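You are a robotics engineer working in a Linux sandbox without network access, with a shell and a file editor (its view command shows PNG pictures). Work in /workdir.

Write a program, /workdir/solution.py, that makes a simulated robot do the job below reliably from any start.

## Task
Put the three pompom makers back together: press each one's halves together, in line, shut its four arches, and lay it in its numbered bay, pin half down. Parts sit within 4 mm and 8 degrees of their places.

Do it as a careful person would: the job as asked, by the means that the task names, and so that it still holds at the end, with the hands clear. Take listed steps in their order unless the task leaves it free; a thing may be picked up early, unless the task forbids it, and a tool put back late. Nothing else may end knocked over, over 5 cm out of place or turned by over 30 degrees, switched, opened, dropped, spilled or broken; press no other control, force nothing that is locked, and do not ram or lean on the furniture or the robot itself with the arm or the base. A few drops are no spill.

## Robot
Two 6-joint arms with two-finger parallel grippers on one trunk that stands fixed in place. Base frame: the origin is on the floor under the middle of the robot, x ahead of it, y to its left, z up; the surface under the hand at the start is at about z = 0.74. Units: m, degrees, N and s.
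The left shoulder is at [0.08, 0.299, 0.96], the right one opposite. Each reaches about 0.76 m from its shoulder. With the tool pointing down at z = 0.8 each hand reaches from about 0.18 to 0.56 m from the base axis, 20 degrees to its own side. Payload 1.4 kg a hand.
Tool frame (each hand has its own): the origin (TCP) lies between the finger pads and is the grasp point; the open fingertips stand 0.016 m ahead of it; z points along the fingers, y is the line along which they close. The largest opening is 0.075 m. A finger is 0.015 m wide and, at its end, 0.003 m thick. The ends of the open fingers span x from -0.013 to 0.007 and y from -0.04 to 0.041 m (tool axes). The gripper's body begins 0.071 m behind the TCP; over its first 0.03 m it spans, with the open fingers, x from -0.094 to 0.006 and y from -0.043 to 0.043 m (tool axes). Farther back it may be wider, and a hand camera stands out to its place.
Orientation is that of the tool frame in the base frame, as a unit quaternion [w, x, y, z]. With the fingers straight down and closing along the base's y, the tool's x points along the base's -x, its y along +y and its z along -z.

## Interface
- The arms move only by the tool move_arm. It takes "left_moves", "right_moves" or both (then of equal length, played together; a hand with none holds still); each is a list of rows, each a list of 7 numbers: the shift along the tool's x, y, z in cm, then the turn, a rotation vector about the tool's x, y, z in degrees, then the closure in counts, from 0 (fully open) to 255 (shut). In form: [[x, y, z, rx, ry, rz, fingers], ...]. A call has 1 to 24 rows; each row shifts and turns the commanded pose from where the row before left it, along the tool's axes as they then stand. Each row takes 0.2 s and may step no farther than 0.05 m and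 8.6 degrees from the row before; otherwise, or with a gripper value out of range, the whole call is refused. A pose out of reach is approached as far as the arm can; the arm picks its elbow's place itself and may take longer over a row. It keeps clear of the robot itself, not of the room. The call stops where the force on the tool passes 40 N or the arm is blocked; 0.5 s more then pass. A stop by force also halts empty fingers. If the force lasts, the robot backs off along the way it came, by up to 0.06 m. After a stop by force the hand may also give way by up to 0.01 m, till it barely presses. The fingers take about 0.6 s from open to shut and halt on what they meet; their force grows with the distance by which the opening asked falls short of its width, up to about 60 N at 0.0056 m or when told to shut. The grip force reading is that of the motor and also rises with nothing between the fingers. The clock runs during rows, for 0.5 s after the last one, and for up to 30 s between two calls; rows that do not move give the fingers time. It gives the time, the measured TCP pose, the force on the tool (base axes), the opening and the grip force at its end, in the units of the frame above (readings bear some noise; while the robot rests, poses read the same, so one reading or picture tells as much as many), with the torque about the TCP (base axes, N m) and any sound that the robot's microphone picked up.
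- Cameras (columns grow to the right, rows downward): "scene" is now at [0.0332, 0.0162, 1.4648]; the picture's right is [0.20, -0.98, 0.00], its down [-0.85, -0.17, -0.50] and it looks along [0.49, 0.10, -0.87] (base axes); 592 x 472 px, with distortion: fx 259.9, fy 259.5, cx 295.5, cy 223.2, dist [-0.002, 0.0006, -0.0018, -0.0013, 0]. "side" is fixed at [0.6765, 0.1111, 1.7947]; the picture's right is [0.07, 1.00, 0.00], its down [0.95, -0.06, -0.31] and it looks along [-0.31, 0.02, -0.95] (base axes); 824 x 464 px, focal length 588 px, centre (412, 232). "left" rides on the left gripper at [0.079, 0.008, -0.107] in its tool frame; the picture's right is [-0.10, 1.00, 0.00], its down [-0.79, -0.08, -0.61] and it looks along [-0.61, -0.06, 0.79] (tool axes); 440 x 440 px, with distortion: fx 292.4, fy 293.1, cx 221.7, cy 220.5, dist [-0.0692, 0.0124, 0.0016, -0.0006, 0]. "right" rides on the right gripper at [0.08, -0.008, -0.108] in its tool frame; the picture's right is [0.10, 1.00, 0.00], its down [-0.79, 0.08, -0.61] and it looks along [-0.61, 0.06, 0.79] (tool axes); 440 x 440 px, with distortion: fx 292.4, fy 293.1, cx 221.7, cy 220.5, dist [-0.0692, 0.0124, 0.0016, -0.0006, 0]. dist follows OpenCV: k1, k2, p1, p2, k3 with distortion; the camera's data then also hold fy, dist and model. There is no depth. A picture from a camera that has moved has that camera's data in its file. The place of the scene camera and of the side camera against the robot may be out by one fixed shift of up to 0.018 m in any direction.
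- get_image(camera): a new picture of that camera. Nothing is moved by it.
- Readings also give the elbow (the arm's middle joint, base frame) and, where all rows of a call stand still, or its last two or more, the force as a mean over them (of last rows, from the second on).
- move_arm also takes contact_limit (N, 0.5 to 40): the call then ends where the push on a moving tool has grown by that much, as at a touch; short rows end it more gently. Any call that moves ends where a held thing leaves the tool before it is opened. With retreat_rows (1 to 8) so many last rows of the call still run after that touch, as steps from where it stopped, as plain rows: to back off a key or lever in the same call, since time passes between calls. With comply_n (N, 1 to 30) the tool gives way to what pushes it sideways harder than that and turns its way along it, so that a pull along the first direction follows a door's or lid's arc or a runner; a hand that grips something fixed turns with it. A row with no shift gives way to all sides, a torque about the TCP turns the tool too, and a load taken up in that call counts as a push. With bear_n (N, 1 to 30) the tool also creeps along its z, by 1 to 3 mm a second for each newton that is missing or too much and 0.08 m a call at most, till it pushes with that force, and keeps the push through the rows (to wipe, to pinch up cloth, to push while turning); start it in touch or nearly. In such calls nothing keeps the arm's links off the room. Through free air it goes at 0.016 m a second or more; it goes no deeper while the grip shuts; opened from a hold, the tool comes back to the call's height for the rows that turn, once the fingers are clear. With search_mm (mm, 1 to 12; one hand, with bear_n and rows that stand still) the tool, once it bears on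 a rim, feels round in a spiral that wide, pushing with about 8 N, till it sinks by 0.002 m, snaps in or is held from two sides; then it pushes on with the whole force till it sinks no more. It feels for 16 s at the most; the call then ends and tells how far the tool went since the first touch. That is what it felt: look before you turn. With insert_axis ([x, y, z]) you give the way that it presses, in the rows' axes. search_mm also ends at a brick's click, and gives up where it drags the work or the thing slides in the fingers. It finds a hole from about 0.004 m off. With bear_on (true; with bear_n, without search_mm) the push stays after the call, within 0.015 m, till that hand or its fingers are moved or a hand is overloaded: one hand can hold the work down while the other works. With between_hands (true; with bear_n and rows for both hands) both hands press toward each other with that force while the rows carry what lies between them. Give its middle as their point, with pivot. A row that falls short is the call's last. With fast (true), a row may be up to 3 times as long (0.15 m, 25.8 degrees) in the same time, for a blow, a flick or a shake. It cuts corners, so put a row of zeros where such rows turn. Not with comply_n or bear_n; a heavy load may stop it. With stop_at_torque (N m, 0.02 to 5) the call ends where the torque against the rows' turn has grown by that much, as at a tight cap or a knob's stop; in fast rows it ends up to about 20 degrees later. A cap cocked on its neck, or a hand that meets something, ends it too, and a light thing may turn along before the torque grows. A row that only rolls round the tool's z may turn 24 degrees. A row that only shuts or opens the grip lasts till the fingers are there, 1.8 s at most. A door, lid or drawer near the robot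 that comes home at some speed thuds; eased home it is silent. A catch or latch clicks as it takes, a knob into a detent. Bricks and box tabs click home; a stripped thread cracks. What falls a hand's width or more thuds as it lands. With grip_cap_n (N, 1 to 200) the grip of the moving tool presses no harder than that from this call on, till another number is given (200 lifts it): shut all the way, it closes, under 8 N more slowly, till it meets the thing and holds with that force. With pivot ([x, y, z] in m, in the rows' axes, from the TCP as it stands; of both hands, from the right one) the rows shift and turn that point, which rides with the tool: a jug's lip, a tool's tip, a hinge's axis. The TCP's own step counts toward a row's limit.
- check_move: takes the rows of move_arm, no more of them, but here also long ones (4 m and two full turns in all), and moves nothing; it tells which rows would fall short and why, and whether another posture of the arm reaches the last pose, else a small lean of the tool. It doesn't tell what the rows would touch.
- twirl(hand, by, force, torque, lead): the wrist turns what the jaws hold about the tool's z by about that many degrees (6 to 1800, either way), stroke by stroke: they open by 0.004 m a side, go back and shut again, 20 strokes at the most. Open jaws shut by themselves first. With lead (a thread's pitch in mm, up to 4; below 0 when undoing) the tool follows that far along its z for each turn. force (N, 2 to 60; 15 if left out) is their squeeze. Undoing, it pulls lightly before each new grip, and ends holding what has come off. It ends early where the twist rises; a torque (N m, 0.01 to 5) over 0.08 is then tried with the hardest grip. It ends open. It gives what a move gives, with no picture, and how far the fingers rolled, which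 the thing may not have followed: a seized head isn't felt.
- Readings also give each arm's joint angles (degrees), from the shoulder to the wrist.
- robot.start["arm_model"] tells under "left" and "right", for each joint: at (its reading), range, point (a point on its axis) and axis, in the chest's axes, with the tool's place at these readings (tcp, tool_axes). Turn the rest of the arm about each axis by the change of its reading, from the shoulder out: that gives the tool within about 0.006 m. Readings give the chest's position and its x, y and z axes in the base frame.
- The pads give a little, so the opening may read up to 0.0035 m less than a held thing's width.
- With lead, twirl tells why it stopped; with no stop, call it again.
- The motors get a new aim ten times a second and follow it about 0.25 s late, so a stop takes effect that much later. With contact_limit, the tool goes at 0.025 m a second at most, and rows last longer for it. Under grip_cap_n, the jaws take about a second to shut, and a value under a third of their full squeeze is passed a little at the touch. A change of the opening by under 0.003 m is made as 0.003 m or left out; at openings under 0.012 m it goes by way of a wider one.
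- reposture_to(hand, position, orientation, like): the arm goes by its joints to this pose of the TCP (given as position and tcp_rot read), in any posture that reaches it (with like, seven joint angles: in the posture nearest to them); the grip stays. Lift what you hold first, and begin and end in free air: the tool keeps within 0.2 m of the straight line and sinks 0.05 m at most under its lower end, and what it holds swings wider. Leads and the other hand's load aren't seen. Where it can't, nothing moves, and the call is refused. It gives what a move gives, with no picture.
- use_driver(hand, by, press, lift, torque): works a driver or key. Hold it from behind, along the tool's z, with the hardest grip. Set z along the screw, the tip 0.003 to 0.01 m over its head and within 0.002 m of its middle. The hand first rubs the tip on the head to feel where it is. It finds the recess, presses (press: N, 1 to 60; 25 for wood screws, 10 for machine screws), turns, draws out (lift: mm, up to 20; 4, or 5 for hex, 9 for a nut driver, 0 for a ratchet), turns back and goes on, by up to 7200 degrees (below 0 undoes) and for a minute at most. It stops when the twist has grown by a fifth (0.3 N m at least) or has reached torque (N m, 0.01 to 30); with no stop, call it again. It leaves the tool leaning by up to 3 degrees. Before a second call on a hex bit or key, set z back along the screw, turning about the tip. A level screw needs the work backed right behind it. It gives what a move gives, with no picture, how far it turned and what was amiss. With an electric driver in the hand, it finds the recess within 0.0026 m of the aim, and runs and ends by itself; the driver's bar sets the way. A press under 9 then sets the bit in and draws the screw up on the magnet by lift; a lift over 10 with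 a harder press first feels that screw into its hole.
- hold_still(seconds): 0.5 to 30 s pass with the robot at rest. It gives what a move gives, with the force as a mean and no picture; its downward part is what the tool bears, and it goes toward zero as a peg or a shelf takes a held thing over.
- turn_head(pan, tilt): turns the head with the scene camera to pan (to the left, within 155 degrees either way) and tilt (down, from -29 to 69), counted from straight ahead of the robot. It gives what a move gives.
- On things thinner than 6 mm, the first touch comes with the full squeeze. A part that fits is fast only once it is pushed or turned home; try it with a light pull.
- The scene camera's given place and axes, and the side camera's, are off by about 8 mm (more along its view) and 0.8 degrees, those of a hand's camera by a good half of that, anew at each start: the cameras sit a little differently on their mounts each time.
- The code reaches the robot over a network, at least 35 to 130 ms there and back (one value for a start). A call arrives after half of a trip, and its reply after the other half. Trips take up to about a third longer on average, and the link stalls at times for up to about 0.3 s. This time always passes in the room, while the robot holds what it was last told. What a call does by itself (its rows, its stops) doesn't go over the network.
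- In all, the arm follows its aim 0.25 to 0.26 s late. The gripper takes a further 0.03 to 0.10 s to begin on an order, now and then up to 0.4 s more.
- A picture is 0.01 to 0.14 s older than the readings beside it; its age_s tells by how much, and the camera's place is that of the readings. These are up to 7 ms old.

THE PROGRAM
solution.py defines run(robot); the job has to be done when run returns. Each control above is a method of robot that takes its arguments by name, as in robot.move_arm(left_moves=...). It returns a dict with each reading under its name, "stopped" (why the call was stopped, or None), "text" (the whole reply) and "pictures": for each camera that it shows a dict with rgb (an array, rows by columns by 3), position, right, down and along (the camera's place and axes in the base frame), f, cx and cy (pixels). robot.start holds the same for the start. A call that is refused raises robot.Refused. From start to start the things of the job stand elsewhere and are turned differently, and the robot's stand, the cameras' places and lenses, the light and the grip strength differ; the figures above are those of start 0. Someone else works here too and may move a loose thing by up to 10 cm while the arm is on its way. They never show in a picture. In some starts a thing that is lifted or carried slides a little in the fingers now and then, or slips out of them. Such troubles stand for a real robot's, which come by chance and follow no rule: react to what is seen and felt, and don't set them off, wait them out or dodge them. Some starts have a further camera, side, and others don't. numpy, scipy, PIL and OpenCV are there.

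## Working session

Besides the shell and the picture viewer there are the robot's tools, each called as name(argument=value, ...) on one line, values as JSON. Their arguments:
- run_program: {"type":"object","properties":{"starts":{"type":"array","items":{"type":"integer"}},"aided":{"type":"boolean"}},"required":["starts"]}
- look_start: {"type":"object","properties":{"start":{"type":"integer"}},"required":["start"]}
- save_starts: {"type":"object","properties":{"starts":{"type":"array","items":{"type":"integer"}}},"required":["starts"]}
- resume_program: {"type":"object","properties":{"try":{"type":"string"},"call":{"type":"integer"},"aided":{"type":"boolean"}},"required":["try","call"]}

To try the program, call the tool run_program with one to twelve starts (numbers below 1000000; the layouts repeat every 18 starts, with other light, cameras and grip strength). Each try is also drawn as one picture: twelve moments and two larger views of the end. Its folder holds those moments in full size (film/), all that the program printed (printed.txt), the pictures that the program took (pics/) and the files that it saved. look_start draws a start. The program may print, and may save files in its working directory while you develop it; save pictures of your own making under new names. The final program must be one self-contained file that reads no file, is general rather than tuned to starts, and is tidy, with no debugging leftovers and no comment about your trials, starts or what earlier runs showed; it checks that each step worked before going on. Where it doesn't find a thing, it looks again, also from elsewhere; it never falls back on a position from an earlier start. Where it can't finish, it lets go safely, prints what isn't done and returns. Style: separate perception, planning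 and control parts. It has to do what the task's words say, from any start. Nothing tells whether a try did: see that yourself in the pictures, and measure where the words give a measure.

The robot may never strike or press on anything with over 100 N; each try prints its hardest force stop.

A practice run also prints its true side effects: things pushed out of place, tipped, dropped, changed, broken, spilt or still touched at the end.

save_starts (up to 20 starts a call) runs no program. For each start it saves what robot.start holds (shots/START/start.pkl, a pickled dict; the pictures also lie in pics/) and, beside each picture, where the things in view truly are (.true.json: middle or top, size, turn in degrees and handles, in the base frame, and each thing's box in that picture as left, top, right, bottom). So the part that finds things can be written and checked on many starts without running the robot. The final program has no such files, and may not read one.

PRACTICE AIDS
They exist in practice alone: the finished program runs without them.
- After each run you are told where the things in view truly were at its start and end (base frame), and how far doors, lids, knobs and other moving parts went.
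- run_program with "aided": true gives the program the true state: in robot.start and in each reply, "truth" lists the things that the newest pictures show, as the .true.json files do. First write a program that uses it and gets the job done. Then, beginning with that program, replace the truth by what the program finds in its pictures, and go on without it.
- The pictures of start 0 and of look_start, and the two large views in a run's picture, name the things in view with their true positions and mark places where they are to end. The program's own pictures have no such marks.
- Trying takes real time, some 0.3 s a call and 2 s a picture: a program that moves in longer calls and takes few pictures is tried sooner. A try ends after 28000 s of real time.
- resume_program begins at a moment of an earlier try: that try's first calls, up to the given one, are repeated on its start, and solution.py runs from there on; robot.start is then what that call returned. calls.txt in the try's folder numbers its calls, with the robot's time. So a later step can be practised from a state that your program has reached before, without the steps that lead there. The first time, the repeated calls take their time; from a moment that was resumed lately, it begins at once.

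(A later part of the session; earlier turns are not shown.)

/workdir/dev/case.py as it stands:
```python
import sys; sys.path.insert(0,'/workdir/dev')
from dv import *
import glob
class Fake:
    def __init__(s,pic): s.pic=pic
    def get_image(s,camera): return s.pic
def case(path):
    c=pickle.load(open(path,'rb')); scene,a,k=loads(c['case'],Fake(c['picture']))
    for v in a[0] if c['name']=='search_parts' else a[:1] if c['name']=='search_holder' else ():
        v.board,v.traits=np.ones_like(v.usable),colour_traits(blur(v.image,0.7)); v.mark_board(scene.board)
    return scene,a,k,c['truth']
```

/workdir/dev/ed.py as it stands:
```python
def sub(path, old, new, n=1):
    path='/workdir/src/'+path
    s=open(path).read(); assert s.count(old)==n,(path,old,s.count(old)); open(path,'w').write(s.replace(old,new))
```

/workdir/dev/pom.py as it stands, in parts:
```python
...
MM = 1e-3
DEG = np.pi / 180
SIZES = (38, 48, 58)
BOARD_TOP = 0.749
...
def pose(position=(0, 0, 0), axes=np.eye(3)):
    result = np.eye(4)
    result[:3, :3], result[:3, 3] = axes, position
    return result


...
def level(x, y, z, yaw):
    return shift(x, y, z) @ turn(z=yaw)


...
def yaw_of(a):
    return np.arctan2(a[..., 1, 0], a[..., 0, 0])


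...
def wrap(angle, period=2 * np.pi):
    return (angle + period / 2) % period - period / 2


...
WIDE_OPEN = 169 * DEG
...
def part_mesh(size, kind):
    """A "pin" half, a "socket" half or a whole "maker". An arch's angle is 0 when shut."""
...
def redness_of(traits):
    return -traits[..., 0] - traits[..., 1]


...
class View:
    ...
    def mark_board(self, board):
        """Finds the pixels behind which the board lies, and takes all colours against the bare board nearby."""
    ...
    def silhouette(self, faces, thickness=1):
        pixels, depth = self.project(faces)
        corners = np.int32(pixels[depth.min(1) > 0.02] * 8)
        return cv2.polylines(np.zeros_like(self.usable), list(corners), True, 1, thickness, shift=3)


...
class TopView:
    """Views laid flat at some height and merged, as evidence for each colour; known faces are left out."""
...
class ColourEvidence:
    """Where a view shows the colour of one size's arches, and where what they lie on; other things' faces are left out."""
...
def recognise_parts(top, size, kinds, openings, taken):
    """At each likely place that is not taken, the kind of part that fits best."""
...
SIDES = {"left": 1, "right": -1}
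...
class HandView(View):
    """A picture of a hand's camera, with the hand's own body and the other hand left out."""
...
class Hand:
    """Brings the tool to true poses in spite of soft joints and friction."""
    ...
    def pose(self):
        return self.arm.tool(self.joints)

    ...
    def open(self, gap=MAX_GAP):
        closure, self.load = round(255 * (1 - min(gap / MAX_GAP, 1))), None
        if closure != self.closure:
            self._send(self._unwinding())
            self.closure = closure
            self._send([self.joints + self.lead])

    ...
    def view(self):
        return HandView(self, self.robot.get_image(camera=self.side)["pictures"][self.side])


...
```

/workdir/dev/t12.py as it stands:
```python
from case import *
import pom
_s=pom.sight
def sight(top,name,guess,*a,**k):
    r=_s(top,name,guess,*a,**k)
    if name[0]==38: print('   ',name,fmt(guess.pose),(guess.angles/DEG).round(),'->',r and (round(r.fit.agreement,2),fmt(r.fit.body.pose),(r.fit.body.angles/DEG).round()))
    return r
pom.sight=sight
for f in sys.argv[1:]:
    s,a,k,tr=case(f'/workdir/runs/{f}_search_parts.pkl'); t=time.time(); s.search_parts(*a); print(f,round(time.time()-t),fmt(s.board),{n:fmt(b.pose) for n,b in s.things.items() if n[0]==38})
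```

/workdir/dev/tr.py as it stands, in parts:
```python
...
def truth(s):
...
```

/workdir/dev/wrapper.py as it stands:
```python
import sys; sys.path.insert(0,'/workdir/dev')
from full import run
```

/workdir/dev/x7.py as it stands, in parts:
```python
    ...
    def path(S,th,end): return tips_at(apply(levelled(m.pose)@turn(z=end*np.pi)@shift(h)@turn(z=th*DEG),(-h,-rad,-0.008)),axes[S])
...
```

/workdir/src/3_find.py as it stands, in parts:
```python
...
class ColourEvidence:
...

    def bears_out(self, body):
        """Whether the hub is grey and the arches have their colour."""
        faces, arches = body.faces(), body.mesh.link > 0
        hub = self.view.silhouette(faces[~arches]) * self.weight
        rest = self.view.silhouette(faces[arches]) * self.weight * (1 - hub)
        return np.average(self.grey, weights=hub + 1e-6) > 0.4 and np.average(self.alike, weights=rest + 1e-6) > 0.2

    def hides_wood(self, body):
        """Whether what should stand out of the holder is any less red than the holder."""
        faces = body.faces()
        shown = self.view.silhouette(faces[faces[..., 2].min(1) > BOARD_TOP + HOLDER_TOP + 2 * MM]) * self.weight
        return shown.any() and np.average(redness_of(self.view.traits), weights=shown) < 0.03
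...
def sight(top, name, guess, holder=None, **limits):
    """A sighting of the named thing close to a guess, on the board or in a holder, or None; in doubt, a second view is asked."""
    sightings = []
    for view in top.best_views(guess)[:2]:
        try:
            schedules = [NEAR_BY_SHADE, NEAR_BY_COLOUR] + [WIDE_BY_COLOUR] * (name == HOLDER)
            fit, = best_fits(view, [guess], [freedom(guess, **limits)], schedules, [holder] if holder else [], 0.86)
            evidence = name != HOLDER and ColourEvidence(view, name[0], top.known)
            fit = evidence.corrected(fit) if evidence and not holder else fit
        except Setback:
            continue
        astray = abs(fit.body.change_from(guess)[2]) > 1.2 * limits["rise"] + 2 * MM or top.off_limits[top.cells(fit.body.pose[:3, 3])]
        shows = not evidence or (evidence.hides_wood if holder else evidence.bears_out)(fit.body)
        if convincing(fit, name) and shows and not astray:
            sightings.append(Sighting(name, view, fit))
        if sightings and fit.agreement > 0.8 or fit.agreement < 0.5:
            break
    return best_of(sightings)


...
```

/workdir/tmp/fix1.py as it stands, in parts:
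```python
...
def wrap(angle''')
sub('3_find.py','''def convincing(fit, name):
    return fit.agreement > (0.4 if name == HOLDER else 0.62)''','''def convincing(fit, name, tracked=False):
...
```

```bash
cd /workdir/dev; cat tr.py; cat > t15.py <<'EOF'
"""Colour statistics of true and false fits in start pictures and saved surveys."""
from case import *
from tr import truth
import pom
class Rb: pass
out=[]; cur={}
_b=ColourEvidence.bears_out; _corr=ColourEvidence.corrected
def corr(self,fit):
    fit=_corr(self,fit); body=fit.body
    name=next((s,k) for s in SIZES for k in ('pin','socket','maker') if part_mesh(s,k) is body.mesh)
    faces,arches=body.faces(),body.mesh.link>0; sil=lambda c:self.view.silhouette(faces[c])*self.weight
    disc=~arches&(np.linalg.norm(body.mesh.faces[...,:2],axis=2).max(1)<0.4*name[0]*MM)
    hub=sil(~arches); rest=sil(arches)*(1-hub); d=sil(disc); av=lambda x,w: float(np.average(x,weights=w+1e-6))
    good=any(np.hypot(*(body.pose[:2,3]-v[:2]))<0.045 and abs(wrap(yaw_of(body.pose)-v[2],np.pi))<7*DEG and np.abs(body.angles-WIDE_OPEN).max()<12*DEG for k,v in cur['T'].items() if k==name)
    near=any(np.hypot(*(body.pose[:2,3]-v[:2]))<0.045 and abs(wrap(yaw_of(body.pose)-v[2],np.pi))<7*DEG and np.abs(body.angles-WIDE_OPEN).max()<12*DEG for k,v in cur['T'].items() if isinstance(k,tuple) and k[0]==name[0])
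    tr=self.view.traits
    if fit.agreement>0.62: out.append((cur['tag'],name,good,near,fit.agreement,av(self.grey,hub),av(self.grey,d),av(self.alike,rest),-av(redness_of(tr),d),av(tr[...,2],d),float(d.sum()/max(1,self.view.silhouette(faces[disc]).sum()))))
    return fit
ColourEvidence.corrected=corr
k=int(sys.argv[1]); t0=time.time()
for n in [*range(300,320),*range(36)][k::2]:
    if time.time()-t0>520: break
    T=truth(n%18); rb=Rb(); rb.start=pickle.load(open(f'/workdir/shots/{n}/start.pkl','rb')); hands=l,r=[Hand(rb,x) for x in SIDES]; l.partner,r.partner=r,l
    board=level(*T['board'],BOARD_TOP,0)
    for h in hands:
        v=HandView(h,rb.start['pictures'][h.side]); v.mark_board(board); cur.update(T=T,tag=f'{n}{h.side[0]}')
        top=TopView([v],board,0.012)
        for size in SIZES: list(islice(recognise_parts(top,size,('pin','socket'),(0,WIDE_OPEN),[]),3 if size==38 else 1))
pickle.dump(out,open(f'/workdir/tmp/t15_{k}.pkl','wb')); print(n)
EOF
export OMP_NUM_THREADS=1; (timeout 575 python t15.py 0 & timeout 575 python t15.py 1; wait) 2>&1 | tail; python - <<'EOF'
import pickle,numpy as np
R=pickle.load(open('/workdir/tmp/t15_0.pkl','rb'))+pickle.load(open('/workdir/tmp/t15_1.pkl','rb'))
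np.set_printoptions(suppress=True,linewidth=150)
print(len(R))
for size in (38,48,58):
    g=[r for r in R if r[1][0]==size and r[2]]; f=[r for r in R if r[1][0]==size and not r[3]]
    print(size,'true',len(g),'false',len(f))
    for r in sorted(g,key=lambda r:r[6])[:10 if size==38 else 4]: print('  T',r[0],r[1][1],np.round(r[4:],2))
    for r in sorted(g,key=lambda r:r[7])[:3]: print('  Ta',r[0],r[1][1],np.round(r[4:],2))
    for r in sorted(f,key=lambda r:-r[6])[:14 if size==38 else 4]: print('  F',r[0],r[1][1],np.round(r[4:],2))
    print('  top false',sorted(round(r[4],2) for r in f)[-8:])
EOF
```

```text
import json,numpy as np
def truth(s):
    T={}
    for k in (s%18,s%18+18):
      for c in ('scene','side','left','right'):
        try:
            for t in json.load(open(f'/workdir/shots/{k}/pics/000_{c}.true.json'))['things']: T[(t['name'],tuple(t.get('size',())))]=t
        except FileNotFoundError: pass
    out={}
    for (k,sz),t in T.items():
        if 'half' in k: out[(int(round(sz[0]*1000-31)),k.split()[0])]=(*t['centre'][:2],np.radians(t['yaw']))
        if k=='work board': out['board']=t['centre'][:2]
        if k=='maker holder': out['holder']=(*t['centre'][:2],np.radians(t['yaw']+90))
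    if 'board' not in out and 'holder' not in out: out['board']=[0.536,-0.13] if s%18==8 else [0.436,-0.03]
    if 'board' not in out: out['board']=[out['holder'][0]-0.094,round((out['holder'][1]-0.02)/0.05)*0.05+0.02]
    if 'holder' not in out: out['holder']=(out['board'][0]+0.094,out['board'][1]-0.003,0)
    return out
34
35
918
38 true 119 false 325
  T 305l pin [ 0.97  0.15  0.09  0.91  0.11 -0.16  0.02]
  T 26r socket [ 0.88  0.53  0.26  0.94  0.13 -0.12  0.05]
  T 17r pin [ 0.95  0.31  0.38  0.92  0.17 -0.21  0.68]
  T 9r socket [ 0.88  0.42  0.38  0.82  0.17 -0.01  1.  ]
  T 9r socket [ 0.89  0.42  0.38  0.82  0.17 -0.01  1.  ]
  T 303r socket [ 0.83  0.67  0.42  0.86  0.17 -0.52  0.08]
  T 28l pin [ 0.97  0.42  0.46  0.68  0.19 -0.34  1.  ]
  T 300l pin [ 0.97  0.44  0.49  0.84  0.19 -0.29  1.  ]
  T 8r socket [ 0.9   0.52  0.49  0.91  0.19 -0.19  0.32]
  T 7r pin [ 0.94  0.4   0.5   0.78  0.2  -0.32  1.  ]
  Ta 300r socket [0.88 0.62 0.68 0.58 0.19 0.09 1.  ]
  Ta 18r pin [ 0.96  0.44  0.54  0.65  0.2  -0.4   1.  ]
  Ta 0r pin [ 0.97  0.44  0.55  0.67  0.2  -0.35  1.  ]
  F 11l socket [ 0.73  1.    1.    1.   -0.01 -0.07  0.84]
  F 17l socket [ 0.7   1.    1.    1.    0.1  -0.32  0.57]
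  F 304l socket [0.77 1.   0.99 0.89 0.29 0.15 0.09]
  F 11l pin [ 0.82  0.99  0.98  1.    0.01 -0.03  0.93]
  F 318l pin [ 0.86  0.97  0.97  0.89  0.3  -0.68  0.46]
  F 32r socket [ 0.72  0.9   0.96  0.69 -0.34 -0.23  1.  ]
  F 300l pin [ 0.9   0.83  0.96  0.3   0.3  -0.23  1.  ]
  F 17l pin [ 0.71  0.97  0.95  1.    0.14 -0.25  0.77]
  F 35l socket [ 0.66  0.97  0.94  1.    0.23 -0.48  0.76]
  F 35l pin [ 0.77  0.95  0.94  1.    0.19 -0.37  0.84]
  F 14r socket [ 0.7   0.74  0.94  0.66  0.32 -0.66  0.79]
  F 303l pin [ 0.81  0.93  0.93  1.   -0.19 -0.52  0.92]
  F 14r pin [ 0.76  0.75  0.91  0.97  0.28 -0.07  1.  ]
  F 32r pin [ 0.76  0.85  0.9   0.83 -0.3  -0.18  1.  ]
  top false [0.89, 0.9, 0.9, 0.93, 0.94, 0.96, 0.97, 0.97]
48 true 74 false 44
  T 28l pin [ 0.95  0.4   0.3   0.68  0.15 -0.24  0.3 ]
  T 18l pin [ 0.94  0.44  0.48  0.73  0.21 -0.24  1.  ]
  T 33l pin [ 0.93  0.51  0.55  0.7   0.21 -0.23  0.89]
  T 3l pin [ 0.97  0.53  0.56  0.68  0.21 -0.3   0.69]
  Ta 12r socket [ 0.84  0.91  0.9   0.33  0.28 -0.38  0.75]
  Ta 318r socket [ 0.89  0.7   0.65  0.54  0.23 -0.16  0.48]
  Ta 28r socket [0.88 0.77 0.78 0.57 0.25 0.06 1.  ]
  F 35l pin [ 0.72  0.95  0.93  0.    0.22 -0.45  0.71]
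  F 35l socket [ 0.67  0.89  0.82  0.    0.24 -0.34  0.7 ]
  F 20r socket [ 0.79  0.76  0.79  0.    0.26 -0.03  1.  ]
  F 306r socket [ 0.8   0.74  0.76  0.    0.26 -0.06  1.  ]
  top false [0.86, 0.86, 0.86, 0.88, 0.89, 0.92, 0.92, 0.97]
58 true 78 false 42
  T 7l pin [ 0.91  0.31  0.17  0.78  0.12 -0.18  0.22]
  T 312l pin [ 0.94  0.44  0.27  0.82  0.15 -0.18  0.04]
  T 18l pin [ 0.93  0.36  0.33  0.77  0.15 -0.01  0.92]
  T 28l pin [ 0.88  0.36  0.34  0.68  0.18 -0.15  0.67]
  Ta 24r socket [ 0.9   0.81  0.8   0.45  0.26 -0.23  0.93]
  Ta 11l pin [ 0.91  0.55  0.6   0.57  0.22 -0.26  1.  ]
  Ta 20r socket [ 0.86  0.75  0.76  0.59  0.25 -0.04  1.  ]
  F 306l socket [ 0.74  0.69  0.74  0.    0.25 -0.21  1.  ]
  F 32r socket [ 0.8   0.71  0.73  0.05 -0.25 -0.09  1.  ]
  F 318l socket [ 0.63  0.71  0.71  0.43  0.27 -0.39  0.81]
  F 14r socket [0.66 0.7  0.69 0.   0.31 0.22 1.  ]
  top false [0.83, 0.83, 0.83, 0.84, 0.84, 0.84, 0.86, 0.87]
```

```bash
cd /workdir/dev; python - <<'EOF'
import pickle,numpy as np
R=pickle.load(open('/workdir/tmp/t15_0.pkl','rb'))+pickle.load(open('/workdir/tmp/t15_1.pkl','rb'))
np.set_printoptions(suppress=True,linewidth=150)
print('cols: agreement greyhub greydisc alike paleness light visible')
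f=[r for r in R if not r[3] and r[7]>0.2]
for r in sorted(f,key=lambda r:-r[4])[:45]: print('  F',r[0],r[1],np.round(r[4:],2))
g=[r for r in R if r[2]]
print(np.percentile([r[4] for r in g],(0,1,2,5,10,25,50)))
for r in sorted(g,key=lambda r:r[4])[:10]: print('  T',r[0],r[1],np.round(r[4:],2))
F=np.array([r[4:] for r in f]); G=np.array([r[4:] for r in g if r[10]>0.3])
for th in (0.1,0.15,0.2,0.25,0.3,0.4): print(th,'false pass hub',(F[:,1]>th).sum(),'disc',(F[:,2]>th).sum(),'true fail hub',(G[:,1]<=th).sum(),'disc',(G[:,2]<=th).sum(),len(F),len(G))
EOF
```

```text
cols: agreement greyhub greydisc alike paleness light visible
  F 302l (48, 'pin') [ 0.97  0.54  0.6   0.66  0.24 -0.23  0.43]
  F 307r (38, 'pin') [ 0.97  0.53  0.59  0.66  0.21 -0.39  1.  ]
  F 25l (38, 'pin') [ 0.97  0.47  0.69  0.84  0.24 -0.02  0.  ]
  F 302l (38, 'pin') [ 0.96  0.44  0.48  0.78  0.19 -0.27  0.75]
  F 1r (38, 'pin') [ 0.94  0.24  0.17  0.36  0.12 -0.06  1.  ]
  F 310r (38, 'pin') [ 0.93  0.31  0.21  0.4   0.13 -0.    1.  ]
  F 302l (48, 'socket') [0.92 0.61 0.7  0.67 0.19 0.03 0.  ]
  F 23l (48, 'pin') [ 0.92  0.61  0.67  0.58  0.23 -0.2   1.  ]
  F 313l (38, 'pin') [0.9  0.16 0.08 0.28 0.12 0.11 1.  ]
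  F 300l (38, 'pin') [ 0.9   0.83  0.96  0.3   0.3  -0.23  1.  ]
  F 313l (38, 'pin') [0.89 0.18 0.1  0.2  0.2  0.39 1.  ]
  F 18r (38, 'pin') [ 0.89 -0.02  0.    0.62  0.22  0.56  0.77]
  F 14l (48, 'socket') [ 0.89  0.73  0.75  0.44  0.25 -0.16  1.  ]
  F 8l (38, 'pin') [ 0.89  0.64  0.7   0.38  0.61 -0.67  0.97]
  F 31r (38, 'socket') [ 0.89  0.74  0.76  0.36  0.26 -0.02  1.  ]
  F 302r (38, 'socket') [0.88 0.7  0.79 0.82 0.25 0.02 1.  ]
  F 301l (38, 'pin') [ 0.88  0.12  0.16  0.61  0.1  -0.21  1.  ]
  F 312l (48, 'pin') [ 0.88  0.14  0.09  0.28  0.49 -0.09  1.  ]
  F 0l (38, 'socket') [ 0.88  0.68  0.69  0.35  0.24 -0.15  1.  ]
  F 8r (38, 'pin') [ 0.87  0.69  0.69  0.61  0.23 -0.12  1.  ]
  F 29l (38, 'pin') [ 0.87  0.58  0.68  0.2   0.24 -0.26  1.  ]
  F 35r (38, 'socket') [ 0.87  0.73  0.77  0.3   0.25 -0.04  1.  ]
  F 303l (38, 'socket') [ 0.87  0.65  0.7   0.31  0.24 -0.29  1.  ]
  F 308r (58, 'socket') [0.87 0.13 0.07 0.81 0.05 0.01 1.  ]
  F 3l (38, 'pin') [0.87 0.32 0.28 0.47 0.21 0.06 1.  ]
  F 302r (38, 'pin') [0.87 0.22 0.23 0.59 0.21 0.32 1.  ]
  F 317l (38, 'pin') [ 0.87  0.51  0.58  0.25  0.21 -0.28  1.  ]
  F 11l (38, 'pin') [ 0.87  0.55  0.62  0.22  0.22 -0.3   1.  ]
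  F 314r (48, 'pin') [ 0.86  0.24  0.22  0.34  0.73 -0.45  1.  ]
  F 2r (38, 'socket') [0.86 0.8  0.85 0.3  0.27 0.09 1.  ]
  F 318l (38, 'pin') [ 0.86  0.97  0.97  0.89  0.3  -0.68  0.46]
  F 6l (38, 'pin') [ 0.86  0.39  0.32  0.71  0.23 -0.05  0.95]
  F 26r (48, 'pin') [ 0.86  0.22  0.19  0.3   0.83 -0.3   1.  ]
  F 303l (38, 'pin') [ 0.86  0.6   0.69  0.42  0.3  -0.24  1.  ]
  F 33r (38, 'pin') [ 0.86  0.5   0.52  0.87  0.18 -0.14  0.91]
  F 20r (38, 'pin') [ 0.85  0.78  0.83  0.95  0.3  -0.01  1.  ]
  F 318l (38, 'socket') [ 0.85  0.84  0.82  0.8   0.29 -0.51  0.94]
  F 302r (38, 'pin') [0.85 0.6  0.79 0.97 0.24 0.06 1.  ]
  F 9l (38, 'pin') [0.85 0.14 0.14 0.97 0.25 0.41 1.  ]
  F 318r (38, 'pin') [ 0.84  0.64  0.63  0.45  0.21 -0.09  1.  ]
  F 302r (38, 'pin') [0.84 0.53 0.71 0.91 0.22 0.05 1.  ]
  F 30r (38, 'socket') [ 0.84  0.75  0.79  0.21  0.26 -0.1   1.  ]
  F 1r (58, 'pin') [ 0.84  0.12  0.09  0.23  0.86 -0.32  1.  ]
  F 14l (48, 'pin') [ 0.84  0.54  0.48  0.27  0.16 -0.47  1.  ]
  F 309r (38, 'socket') [ 0.84  0.72  0.71  0.89  0.24 -0.06  1.  ]
[0.77259958 0.82624438 0.82950063 0.84254178 0.86370802 0.88639137 0.91476542]
  T 13l (48, 'pin') [ 0.77  0.55  0.6   0.57  0.23 -0.23  0.42]
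  T 24r (38, 'socket') [ 0.82  0.7   0.67  0.92  0.23 -0.09  1.  ]
  T 304r (38, 'socket') [ 0.82  0.65  0.64  0.77  0.23 -0.18  1.  ]
  T 304r (38, 'socket') [ 0.83  0.64  0.62  0.77  0.22 -0.18  1.  ]
  T 12r (38, 'socket') [0.83 0.75 0.75 0.94 0.25 0.01 1.  ]
  T 24r (38, 'socket') [ 0.83  0.7   0.67  0.92  0.24 -0.09  1.  ]
  T 312r (38, 'socket') [ 0.83  0.63  0.62  0.89  0.23 -0.06  1.  ]
  T 303r (38, 'socket') [ 0.83  0.67  0.42  0.86  0.17 -0.52  0.08]
  T 312r (38, 'socket') [ 0.83  0.62  0.62  0.88  0.22 -0.06  1.  ]
  T 318r (38, 'socket') [ 0.83  0.73  0.7   0.92  0.24 -0.05  1.  ]
0.1 false pass hub 289 disc 284 true fail hub 0 disc 0 356 256
0.15 false pass hub 273 disc 253 true fail hub 0 disc 0 356 256
0.2 false pass hub 251 disc 233 true fail hub 0 disc 0 356 256
0.25 false pass hub 227 disc 222 true fail hub 0 disc 0 356 256
0.3 false pass hub 214 disc 209 true fail hub 0 disc 1 356 256
0.4 false pass hub 181 disc 181 true fail hub 4 disc 6 356 256
```

```bash
cd /workdir; python - <<'EOF'
import sys; sys.path.insert(0,'dev')
from ed import sub
sub('3_find.py','''    def bears_out(self, body):
        """Whether the hub is grey and the arches have their colour."""
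        faces, arches = body.faces(), body.mesh.link > 0
        hub = self.view.silhouette(faces[~arches]) * self.weight
        rest = self.view.silhouette(faces[arches]) * self.weight * (1 - hub)
        return np.average(self.grey, weights=hub + 1e-6) > 0.4 and np.average(self.alike, weights=rest + 1e-6) > 0.2

    def hides_wood(self, body):
        """Whether what should stand out of the holder is any less red than the holder."""
        faces = body.faces()
''','''    def bears_out(self, fit):
        """Whether the hub is grey and the arches have their colour; the closer the fit, the less grey will do."""
        faces, arches = fit.body.faces(), fit.body.mesh.link > 0
        hub = self.view.silhouette(faces[~arches]) * self.weight
        rest = self.view.silhouette(faces[arches]) * self.weight * (1 - hub)
        return (np.average(self.grey, weights=hub + 1e-6) > np.interp(fit.agreement, (0.78, 0.95), (0.35, 0.1))
                and np.average(self.alike, weights=rest + 1e-6) > 0.2)

    def hides_wood(self, fit):
        """Whether what should stand out of the holder is any less red than the holder."""
        faces = fit.body.faces()
''')
sub('3_find.py','evidence.bears_out)(fit.body)','evidence.bears_out)(fit)')
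EOF
python dev/build.py; cp dev/wrapper.py solution.py; cd dev; export OMP_NUM_THREADS=1;  python t12.py 032_start164/c019 | cut -c1-200 | tail -3
```

```text
    (38, 'pin') (382.0,-526.0,16.0 yaw 125.0 tilt 0.0) [169. 169.] -> (0.84, '(380.1,-526.3,14.3 yaw 123.2 tilt 3.0)', array([168., 169.]))
    (38, 'socket') (382.0,-526.0,0.0 yaw 125.0 tilt 0.0) [169. 169.] -> (0.89, '(381.2,-527.7,-4.1 yaw 124.3 tilt 7.4)', array([167., 169.]))
032_start164/c019 10 (376.0,-94.0,0.0 yaw 0.0 tilt 0.0) {(38, 'pin'): '(378.3,117.2,16.4 yaw 15.6 tilt 0.6)', (38, 'socket'): '(381.0,-528.8,-1.5 yaw 124.1 tilt 6.8)'}
```

run_program(starts=[164,162,163,166,168,169], aided=true)

```text
start 164: the program ran to its end; ended at 1086 s after 512 calls; force stops 0; side effects: none; picture: runs/034_start164/film.png
truly, at the start (base frame, m): pin half middle [0.37, 0.116, 0.762], turned 16.0 degrees; pin half middle [0.409, 0.299, 0.762], turned 18.0 degrees; pin half middle [0.39, 0.206, 0.762], turned 174.0 degrees; socket half middle [0.38, -0.526, 0.755], turned 125.0 degrees; socket half middle [0.302, -0.108, 0.757], turned -121.0 degrees; socket half middle [0.339, -0.368, 0.757], turned 8.0 degrees; teal second upper arch middle [0.334, -0.051, 0.754], turned to 170.0 degrees (shut 0.0, open 180.0); teal first upper arch middle [0.269, -0.165, 0.754], turned to 168.0 degrees (shut 0.0, open 180.0); work board middle [0.386, -0.08, 0.744], turned -90.0 degrees; blue first lower arch middle [0.314, 0.213, 0.761], turned to 168.0 degrees (shut 0.0, open 180.0); white second lower arch middle [0.317, 0.101, 0.76], turned to 168.0 degrees (shut 0.0, open 180.0); white first lower arch middle [0.422, 0.133, 0.76], turned to 172.0 degrees (shut 0.0, open 180.0);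 teal second lower arch middle [0.347, 0.277, 0.76], turned to 169.0 degrees (shut 0.0, open 180.0); maker holder middle [0.48, -0.083, 0.759], turned -90.0 degrees; blue second lower arch middle [0.466, 0.201, 0.761], turned to 170.0 degrees (shut 0.0, open 180.0); teal first lower arch middle [0.47, 0.321, 0.76], turned to 170.0 degrees (shut 0.0, open 180.0)
truly, at the end (base frame, m): pin half middle [0.491, -0.008, 0.77], turned 180.0 degrees; pin half middle [0.49, -0.072, 0.77], turned 179.0 degrees; pin half middle [0.489, -0.147, 0.77], turned 0.0 degrees; socket half middle [0.491, -0.008, 0.782], turned -1.0 degrees; socket half middle [0.49, -0.072, 0.782], turned 179.0 degrees; socket half middle [0.489, -0.147, 0.782], turned 180.0 degrees; blue second upper arch middle [0.492, -0.156, 0.778], turned to 0.0 degrees (shut 0.0, open 180.0); blue first lower arch middle [0.492, -0.156, 0.769], turned to 0.0 degrees (shut 0.0, open 180.0); blue first upper arch middle [0.486, -0.137, 0.778], turned to 0.0 degrees (shut 0.0, open 180.0); blue second lower arch middle [0.486, -0.137, 0.769], turned to 0.0 degrees (shut 0.0, open 180.0); work board middle [0.386, -0.08, 0.744], turned -90.0 degrees
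truly, parts that move: teal second upper arch turns from 0 (shut) to 180 (open) degrees: 170 at the start, -0 to 172.5 on the way, 0 at the end; teal first upper arch turns from 0 (shut) to 180 (open) degrees: 168 at the start, -0 to 168 on the way, 0 at the end; blue first lower arch turns from 0 (shut) to 180 (open) degrees: 168 at the start, -0 to 168 on the way, 0 at the end; white second lower arch turns from 0 (shut) to 180 (open) degrees: 168 at the start, -0 to 168 on the way, 0 at the end; white first lower arch turns from 0 (shut) to 180 (open) degrees: 172 at the start, -0 to 172.1 on the way, 0 at the end; teal second lower arch turns from 0 (shut) to 180 (open) degrees: 169 at the start, -0 to 169 on the way, 0 at the end; blue second lower arch turns from 0 (shut) to 180 (open) degrees: 170 at the start, -0 to 170 on the way, 0 at the end; teal first lower arch turns from 0 (shut) to 180 (open) degrees: 170 at the start, -0 to 170.1 on the way, 0 at the end
#19 Looking again, because not all parts were found.
#35 Looking again, because not all parts were found.
#512 The 38 mm maker lies shut in its bay.
#512 The 48 mm maker lies shut in its bay.
#512 The 58 mm maker lies shut in its bay.
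cpu 255 s, 512 calls, 1193 s real, clock 1086, rss 370 MB

start 162: the program ran to its end; ended at 904 s after 457 calls; force stops 0; side effects: none; picture: runs/034_start162/film.png
truly, at the start (base frame, m): pin half middle [0.386, 0.203, 0.762], turned 8.0 degrees; pin half middle [0.441, 0.498, 0.762], turned -133.0 degrees; pin half middle [0.45, 0.344, 0.762], turned -1.0 degrees; socket half middle [0.346, -0.232, 0.757], turned 98.0 degrees; socket half middle [0.332, 0.008, 0.757], turned -83.0 degrees; socket half middle [0.477, -0.17, 0.757], turned -42.0 degrees; white second upper arch middle [0.355, -0.286, 0.754], turned to 171.0 degrees (shut 0.0, open 180.0); blue second lower arch middle [0.374, 0.342, 0.761], turned to 170.0 degrees (shut 0.0, open 180.0); white second lower arch middle [0.331, 0.195, 0.76], turned to 168.0 degrees (shut 0.0, open 180.0); teal first lower arch middle [0.398, 0.449, 0.76], turned to 170.0 degrees (shut 0.0, open 180.0); white first lower arch middle [0.44, 0.212, 0.76], turned to 172.0 degrees (shut 0.0, open 180.0); white first upper arch middle [0.339, -0.177, 0.754], turned to 166.0 degrees (shut 0.0, open 180.0); blue first lower arch middle [0.526, 0.344, 0.761], turned to 168.0 degrees (shut 0.0, open 180.0); teal second upper arch middle [0.322, 0.073, 0.754], turned to 170.0 degrees (shut 0.0, open 180.0); blue first upper arch middle [0.535, -0.218, 0.754], turned to 170.0 degrees (shut 0.0, open 180.0); blue second upper arch middle [0.419, -0.121, 0.754], turned to 169.0 degrees (shut 0.0, open 180.0)
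truly, at the end (base frame, m): pin half middle [0.537, 0.14, 0.77], turned -1.0 degrees; pin half middle [0.541, 0.078, 0.77], turned 1.0 degrees; pin half middle [0.54, 0.004, 0.77], turned 180.0 degrees; socket half middle [0.537, 0.14, 0.782], turned 180.0 degrees; socket half middle [0.541, 0.078, 0.782], turned 0.0 degrees; socket half middle [0.54, 0.004, 0.782], turned 179.0 degrees; pompom kit box middle [0.344, -0.709, 0.758], turned 3.0 degrees
truly, parts that move: white second upper arch turns from 0 (shut) to 180 (open) degrees: 171 at the start, -0 to 171 on the way, 0 at the end; blue second lower arch turns from 0 (shut) to 180 (open) degrees: 170 at the start, -0 to 170 on the way, -0 at the end; white second lower arch turns from 0 (shut) to 180 (open) degrees: 168 at the start, -0 to 168 on the way, 0 at the end; teal first lower arch turns from 0 (shut) to 180 (open) degrees: 170 at the start, -0 to 170 on the way, 0 at the end; white first lower arch turns from 0 (shut) to 180 (open) degrees: 172 at the start, -0 to 172 on the way, 0 at the end; white first upper arch turns from 0 (shut) to 180 (open) degrees: 166 at the start, -0 to 168.3 on the way, 0 at the end; blue first lower arch turns from 0 (shut) to 180 (open) degrees: 168 at the start, -0 to 168 on the way, -0 at the end; teal second upper arch turns from 0 (shut) to 180 (open) degrees: 170 at the start, -0 to 170 on the way, 0 at the end
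#457 The 38 mm maker lies shut in its bay.
#457 The 48 mm maker lies shut in its bay.
#457 The 58 mm maker lies shut in its bay.
cpu 157 s, 457 calls, 927 s real, clock 904, rss 370 MB

start 163: the program ran to its end; ended at 889 s after 440 calls; force stops 0; side effects: none; picture: runs/034_start163/film.png
truly, at the start (base frame, m): pin half middle [0.367, 0.062, 0.762], turned -167.0 degrees; pin half middle [0.403, 0.371, 0.758], turned 7.0 degrees; pin half middle [0.395, 0.179, 0.762], turned 32.0 degrees; socket half middle [0.352, -0.153, 0.757], turned 143.0 degrees; socket half middle [0.399, -0.305, 0.757], turned -159.0 degrees; socket half middle [0.394, -0.463, 0.757], turned -145.0 degrees; blue second lower arch middle [0.333, 0.136, 0.761], turned to 170.0 degrees (shut 0.0, open 180.0); white first lower arch middle [0.314, 0.048, 0.76], turned to 172.0 degrees (shut 0.0, open 180.0); white first upper arch middle [0.308, -0.119, 0.754], turned to 166.0 degrees (shut 0.0, open 180.0); white second lower arch middle [0.421, 0.075, 0.76], turned to 168.0 degrees (shut 0.0, open 180.0); white second upper arch middle [0.397, -0.185, 0.754], turned to 171.0 degrees (shut 0.0, open 180.0); work board middle [0.436, -0.08, 0.744], turned -90.0 degrees; blue first lower arch middle [0.458, 0.221, 0.761], turned to 168.0 degrees (shut 0.0, open 180.0); teal first upper arch middle [0.338, -0.329, 0.754], turned to 168.0 degrees (shut 0.0, open 180.0); teal second upper arch middle [0.459, -0.279, 0.754], turned to 170.0 degrees (shut 0.0, open 180.0); maker holder middle [0.53, -0.083, 0.759], turned -90.0 degrees
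truly, at the end (base frame, m): pin half middle [0.539, -0.007, 0.77], turned 179.0 degrees; pin half middle [0.541, -0.072, 0.77], turned -1.0 degrees; pin half middle [0.539, -0.146, 0.77], turned 179.0 degrees; socket half middle [0.539, -0.007, 0.782], turned 180.0 degrees; socket half middle [0.541, -0.072, 0.782], turned 0.0 degrees; socket half middle [0.539, -0.146, 0.782], turned -1.0 degrees
truly, parts that move: blue second lower arch turns from 0 (shut) to 180 (open) degrees: 170 at the start, -0 to 170 on the way, -0 at the end; white first lower arch turns from 0 (shut) to 180 (open) degrees: 172 at the start, -0 to 172 on the way, 0 at the end; white first upper arch turns from 0 (shut) to 180 (open) degrees: 166 at the start, -0 to 166 on the way, 0 at the end; white second lower arch turns from 0 (shut) to 180 (open) degrees: 168 at the start, -0 to 168 on the way, 0 at the end; white second upper arch turns from 0 (shut) to 180 (open) degrees: 171 at the start, -0 to 171.1 on the way, 0 at the end; blue first lower arch turns from 0 (shut) to 180 (open) degrees: 168 at the start, -0 to 168 on the way, -0 at the end; teal first upper arch turns from 0 (shut) to 180 (open) degrees: 168 at the start, -0 to 168.1 on the way, 0 at the end; teal second upper arch turns from 0 (shut) to 180 (open) degrees: 170 at the start, -0 to 171.8 on the way, 0 at the end
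#440 The 38 mm maker lies shut in its bay.
#440 The 48 mm maker lies shut in its bay.
#440 The 58 mm maker lies shut in its bay.
cpu 160 s, 440 calls, 959 s real, clock 888, rss 365 MB

start 166: the program ran to its end; ended at 1006 s after 524 calls; force stops 0; side effects: none; picture: runs/034_start166/film.png
truly, at the start (base frame, m): pin half middle [0.334, 0.143, 0.762], turned -43.0 degrees; pin half middle [0.415, 0.343, 0.762], turned 136.0 degrees; pin half middle [0.351, 0.241, 0.762], turned 126.0 degrees; socket half middle [0.39, -0.426, 0.757], turned 7.0 degrees; socket half middle [0.333, -0.047, 0.757], turned 69.0 degrees; socket half middle [0.427, -0.31, 0.757], turned -158.0 degrees; white second upper arch middle [0.336, -0.434, 0.754], turned to 171.0 degrees (shut 0.0, open 180.0); blue first upper arch middle [0.358, -0.342, 0.754], turned to 170.0 degrees (shut 0.0, open 180.0); white first upper arch middle [0.445, -0.421, 0.754], turned to 166.0 degrees (shut 0.0, open 180.0); white second lower arch middle [0.294, 0.18, 0.76], turned to 168.0 degrees (shut 0.0, open 180.0); blue first lower arch middle [0.305, 0.301, 0.761], turned to 168.0 degrees (shut 0.0, open 180.0); blue second lower arch middle [0.398, 0.182, 0.761], turned to 170.0 degrees (shut 0.0, open 180.0); white first lower arch middle [0.376, 0.107, 0.76], turned to 172.0 degrees (shut 0.0, open 180.0); teal second lower arch middle [0.463, 0.298, 0.76], turned to 169.0 degrees (shut 0.0, open 180.0); teal first lower arch middle [0.367, 0.387, 0.76], turned to 170.0 degrees (shut 0.0, open 180.0); blue second upper arch middle [0.496, -0.279, 0.754], turned to 169.0 degrees (shut 0.0, open 180.0)
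truly, at the end (base frame, m): pin half middle [0.539, -0.01, 0.77], turned 0.0 degrees; pin half middle [0.541, -0.071, 0.77], turned 179.0 degrees; pin half middle [0.538, -0.147, 0.77], turned 179.0 degrees; socket half middle [0.539, -0.01, 0.782], turned 1.0 degrees; socket half middle [0.541, -0.071, 0.782], turned 180.0 degrees; socket half middle [0.538, -0.147, 0.782], turned 0.0 degrees
truly, parts that move: white second upper arch turns from 0 (shut) to 180 (open) degrees: 171 at the start, 0 to 171 on the way, 0 at the end; blue first upper arch turns from 0 (shut) to 180 (open) degrees: 170 at the start, -0 to 170 on the way, 0 at the end; white first upper arch turns from 0 (shut) to 180 (open) degrees: 166 at the start, 0 to 166 on the way, 0 at the end; white second lower arch turns from 0 (shut) to 180 (open) degrees: 168 at the start, -0 to 168 on the way, 0 at the end; blue first lower arch turns from 0 (shut) to 180 (open) degrees: 168 at the start, -0 to 168 on the way, -0 at the end; blue second lower arch turns from 0 (shut) to 180 (open) degrees: 170 at the start, -0 to 170 on the way, -0 at the end; white first lower arch turns from 0 (shut) to 180 (open) degrees: 172 at the start, -0 to 172 on the way, 0 at the end; teal second lower arch turns from 0 (shut) to 180 (open) degrees: 169 at the start, -0 to 169 on the way, 0 at the end
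#524 The 38 mm maker lies shut in its bay.
#524 The 48 mm maker lies shut in its bay.
#524 The 58 mm maker lies shut in its bay.
cpu 198 s, 524 calls, 1121 s real, clock 1006, rss 364 MB

start 168: the program ran to its end; ended at 950 s after 498 calls; force stops 0; side effects: none; picture: runs/034_start168/film.png
truly, at the start (base frame, m): pin half middle [0.388, 0.07, 0.762], turned -18.0 degrees; pin half middle [0.361, 0.354, 0.762], turned -88.0 degrees; pin half middle [0.502, 0.24, 0.762], turned 97.0 degrees; socket half middle [0.348, -0.473, 0.757], turned -79.0 degrees; socket half middle [0.475, -0.245, 0.757], turned -14.0 degrees; socket half middle [0.505, -0.338, 0.757], turned -7.0 degrees; white second lower arch middle [0.336, 0.087, 0.76], turned to 168.0 degrees (shut 0.0, open 180.0); white second upper arch middle [0.336, -0.419, 0.754], turned to 171.0 degrees (shut 0.0, open 180.0); white first upper arch middle [0.358, -0.527, 0.754], turned to 166.0 degrees (shut 0.0, open 180.0); teal first lower arch middle [0.365, 0.289, 0.76], turned to 170.0 degrees (shut 0.0, open 180.0); white first lower arch middle [0.441, 0.055, 0.76], turned to 172.0 degrees (shut 0.0, open 180.0); blue second lower arch middle [0.514, 0.165, 0.761], turned to 170.0 degrees (shut 0.0, open 180.0); blue second upper arch middle [0.429, -0.332, 0.754], turned to 169.0 degrees (shut 0.0, open 180.0); blue first lower arch middle [0.491, 0.315, 0.761], turned to 168.0 degrees (shut 0.0, open 180.0); teal second lower arch middle [0.357, 0.419, 0.76], turned to 169.0 degrees (shut 0.0, open 180.0); work board middle [0.436, -0.08, 0.744], turned -90.0 degrees
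truly, at the end (base frame, m): pin half middle [0.539, -0.008, 0.77], turned 0.0 degrees; pin half middle [0.541, -0.071, 0.77], turned -1.0 degrees; pin half middle [0.541, -0.148, 0.77], turned 179.0 degrees; socket half middle [0.539, -0.008, 0.782], turned 0.0 degrees; socket half middle [0.541, -0.071, 0.782], turned -1.0 degrees; socket half middle [0.541, -0.148, 0.782], turned -1.0 degrees
truly, parts that move: white second lower arch turns from 0 (shut) to 180 (open) degrees: 168 at the start, -0 to 168 on the way, 0 at the end; white second upper arch turns from 0 (shut) to 180 (open) degrees: 171 at the start, 0 to 171.1 on the way, 0 at the end; white first upper arch turns from 0 (shut) to 180 (open) degrees: 166 at the start, -0 to 166 on the way, 0 at the end; teal first lower arch turns from 0 (shut) to 180 (open) degrees: 170 at the start, -0 to 170 on the way, 0 at the end; white first lower arch turns from 0 (shut) to 180 (open) degrees: 172 at the start, -0 to 172 on the way, 0 at the end; blue second lower arch turns from 0 (shut) to 180 (open) degrees: 170 at the start, 0 to 170 on the way, 0 at the end; blue second upper arch turns from 0 (shut) to 180 (open) degrees: 169 at the start, -0 to 169.6 on the way, 0 at the end; blue first lower arch turns from 0 (shut) to 180 (open) degrees: 168 at the start, -0 to 168 on the way, 0 at the end
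#498 The 38 mm maker lies shut in its bay.
#498 The 48 mm maker lies shut in its bay.
#498 The 58 mm maker lies shut in its bay.
cpu 171 s, 498 calls, 1023 s real, clock 950, rss 341 MB

start 169: the program ran to its end; ended at 886 s after 466 calls; force stops 0; side effects: none; picture: runs/034_start169/film.png
truly, at the start (base frame, m): pin half middle [0.373, 0.158, 0.762], turned -124.0 degrees; pin half middle [0.326, 0.312, 0.762], turned 102.0 degrees; pin half middle [0.499, 0.294, 0.762], turned -106.0 degrees; socket half middle [0.435, -0.478, 0.757], turned -99.0 degrees; socket half middle [0.363, -0.261, 0.757], turned 29.0 degrees; socket half middle [0.421, -0.338, 0.757], turned 4.0 degrees; white first lower arch middle [0.344, 0.112, 0.76], turned to 172.0 degrees (shut 0.0, open 180.0); work board middle [0.436, -0.08, 0.744], turned -90.0 degrees; teal first upper arch middle [0.42, -0.228, 0.754], turned to 168.0 degrees (shut 0.0, open 180.0); teal second lower arch middle [0.341, 0.249, 0.76], turned to 169.0 degrees (shut 0.0, open 180.0); white second lower arch middle [0.404, 0.204, 0.76], turned to 168.0 degrees (shut 0.0, open 180.0); teal second upper arch middle [0.307, -0.294, 0.754], turned to 170.0 degrees (shut 0.0, open 180.0); maker holder middle [0.53, -0.083, 0.759], turned -90.0 degrees; blue first lower arch middle [0.48, 0.221, 0.761], turned to 168.0 degrees (shut 0.0, open 180.0); blue second upper arch middle [0.346, -0.346, 0.754], turned to 169.0 degrees (shut 0.0, open 180.0); teal first lower arch middle [0.31, 0.376, 0.76], turned to 170.0 degrees (shut 0.0, open 180.0)
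truly, at the end (base frame, m): pin half middle [0.538, -0.008, 0.77], turned 179.0 degrees; pin half middle [0.54, -0.072, 0.77], turned 180.0 degrees; pin half middle [0.54, -0.146, 0.77], turned 1.0 degrees; socket half middle [0.538, -0.008, 0.782], turned 180.0 degrees; socket half middle [0.54, -0.072, 0.782], turned 180.0 degrees; socket half middle [0.54, -0.146, 0.782], turned 0.0 degrees
truly, parts that move: white first lower arch turns from 0 (shut) to 180 (open) degrees: 172 at the start, -0 to 172 on the way, 0 at the end; teal first upper arch turns from 0 (shut) to 180 (open) degrees: 168 at the start, -0 to 169.1 on the way, 0 at the end; teal second lower arch turns from 0 (shut) to 180 (open) degrees: 169 at the start, -0 to 169 on the way, 0 at the end; white second lower arch turns from 0 (shut) to 180 (open) degrees: 168 at the start, -0 to 168 on the way, 0 at the end; teal second upper arch turns from 0 (shut) to 180 (open) degrees: 170 at the start, -0 to 170 on the way, 0 at the end; blue first lower arch turns from 0 (shut) to 180 (open) degrees: 168 at the start, -0 to 168 on the way, 0 at the end; blue second upper arch turns from 0 (shut) to 180 (open) degrees: 169 at the start, -0 to 169.4 on the way, 0 at the end; teal first lower arch turns from 0 (shut) to 180 (open) degrees: 170 at the start, -0 to 170 on the way, 0 at the end
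#466 The 38 mm maker lies shut in its bay.
#466 The 48 mm maker lies shut in its bay.
#466 The 58 mm maker lies shut in its bay.
cpu 161 s, 466 calls, 939 s real, clock 886, rss 351 MB
```

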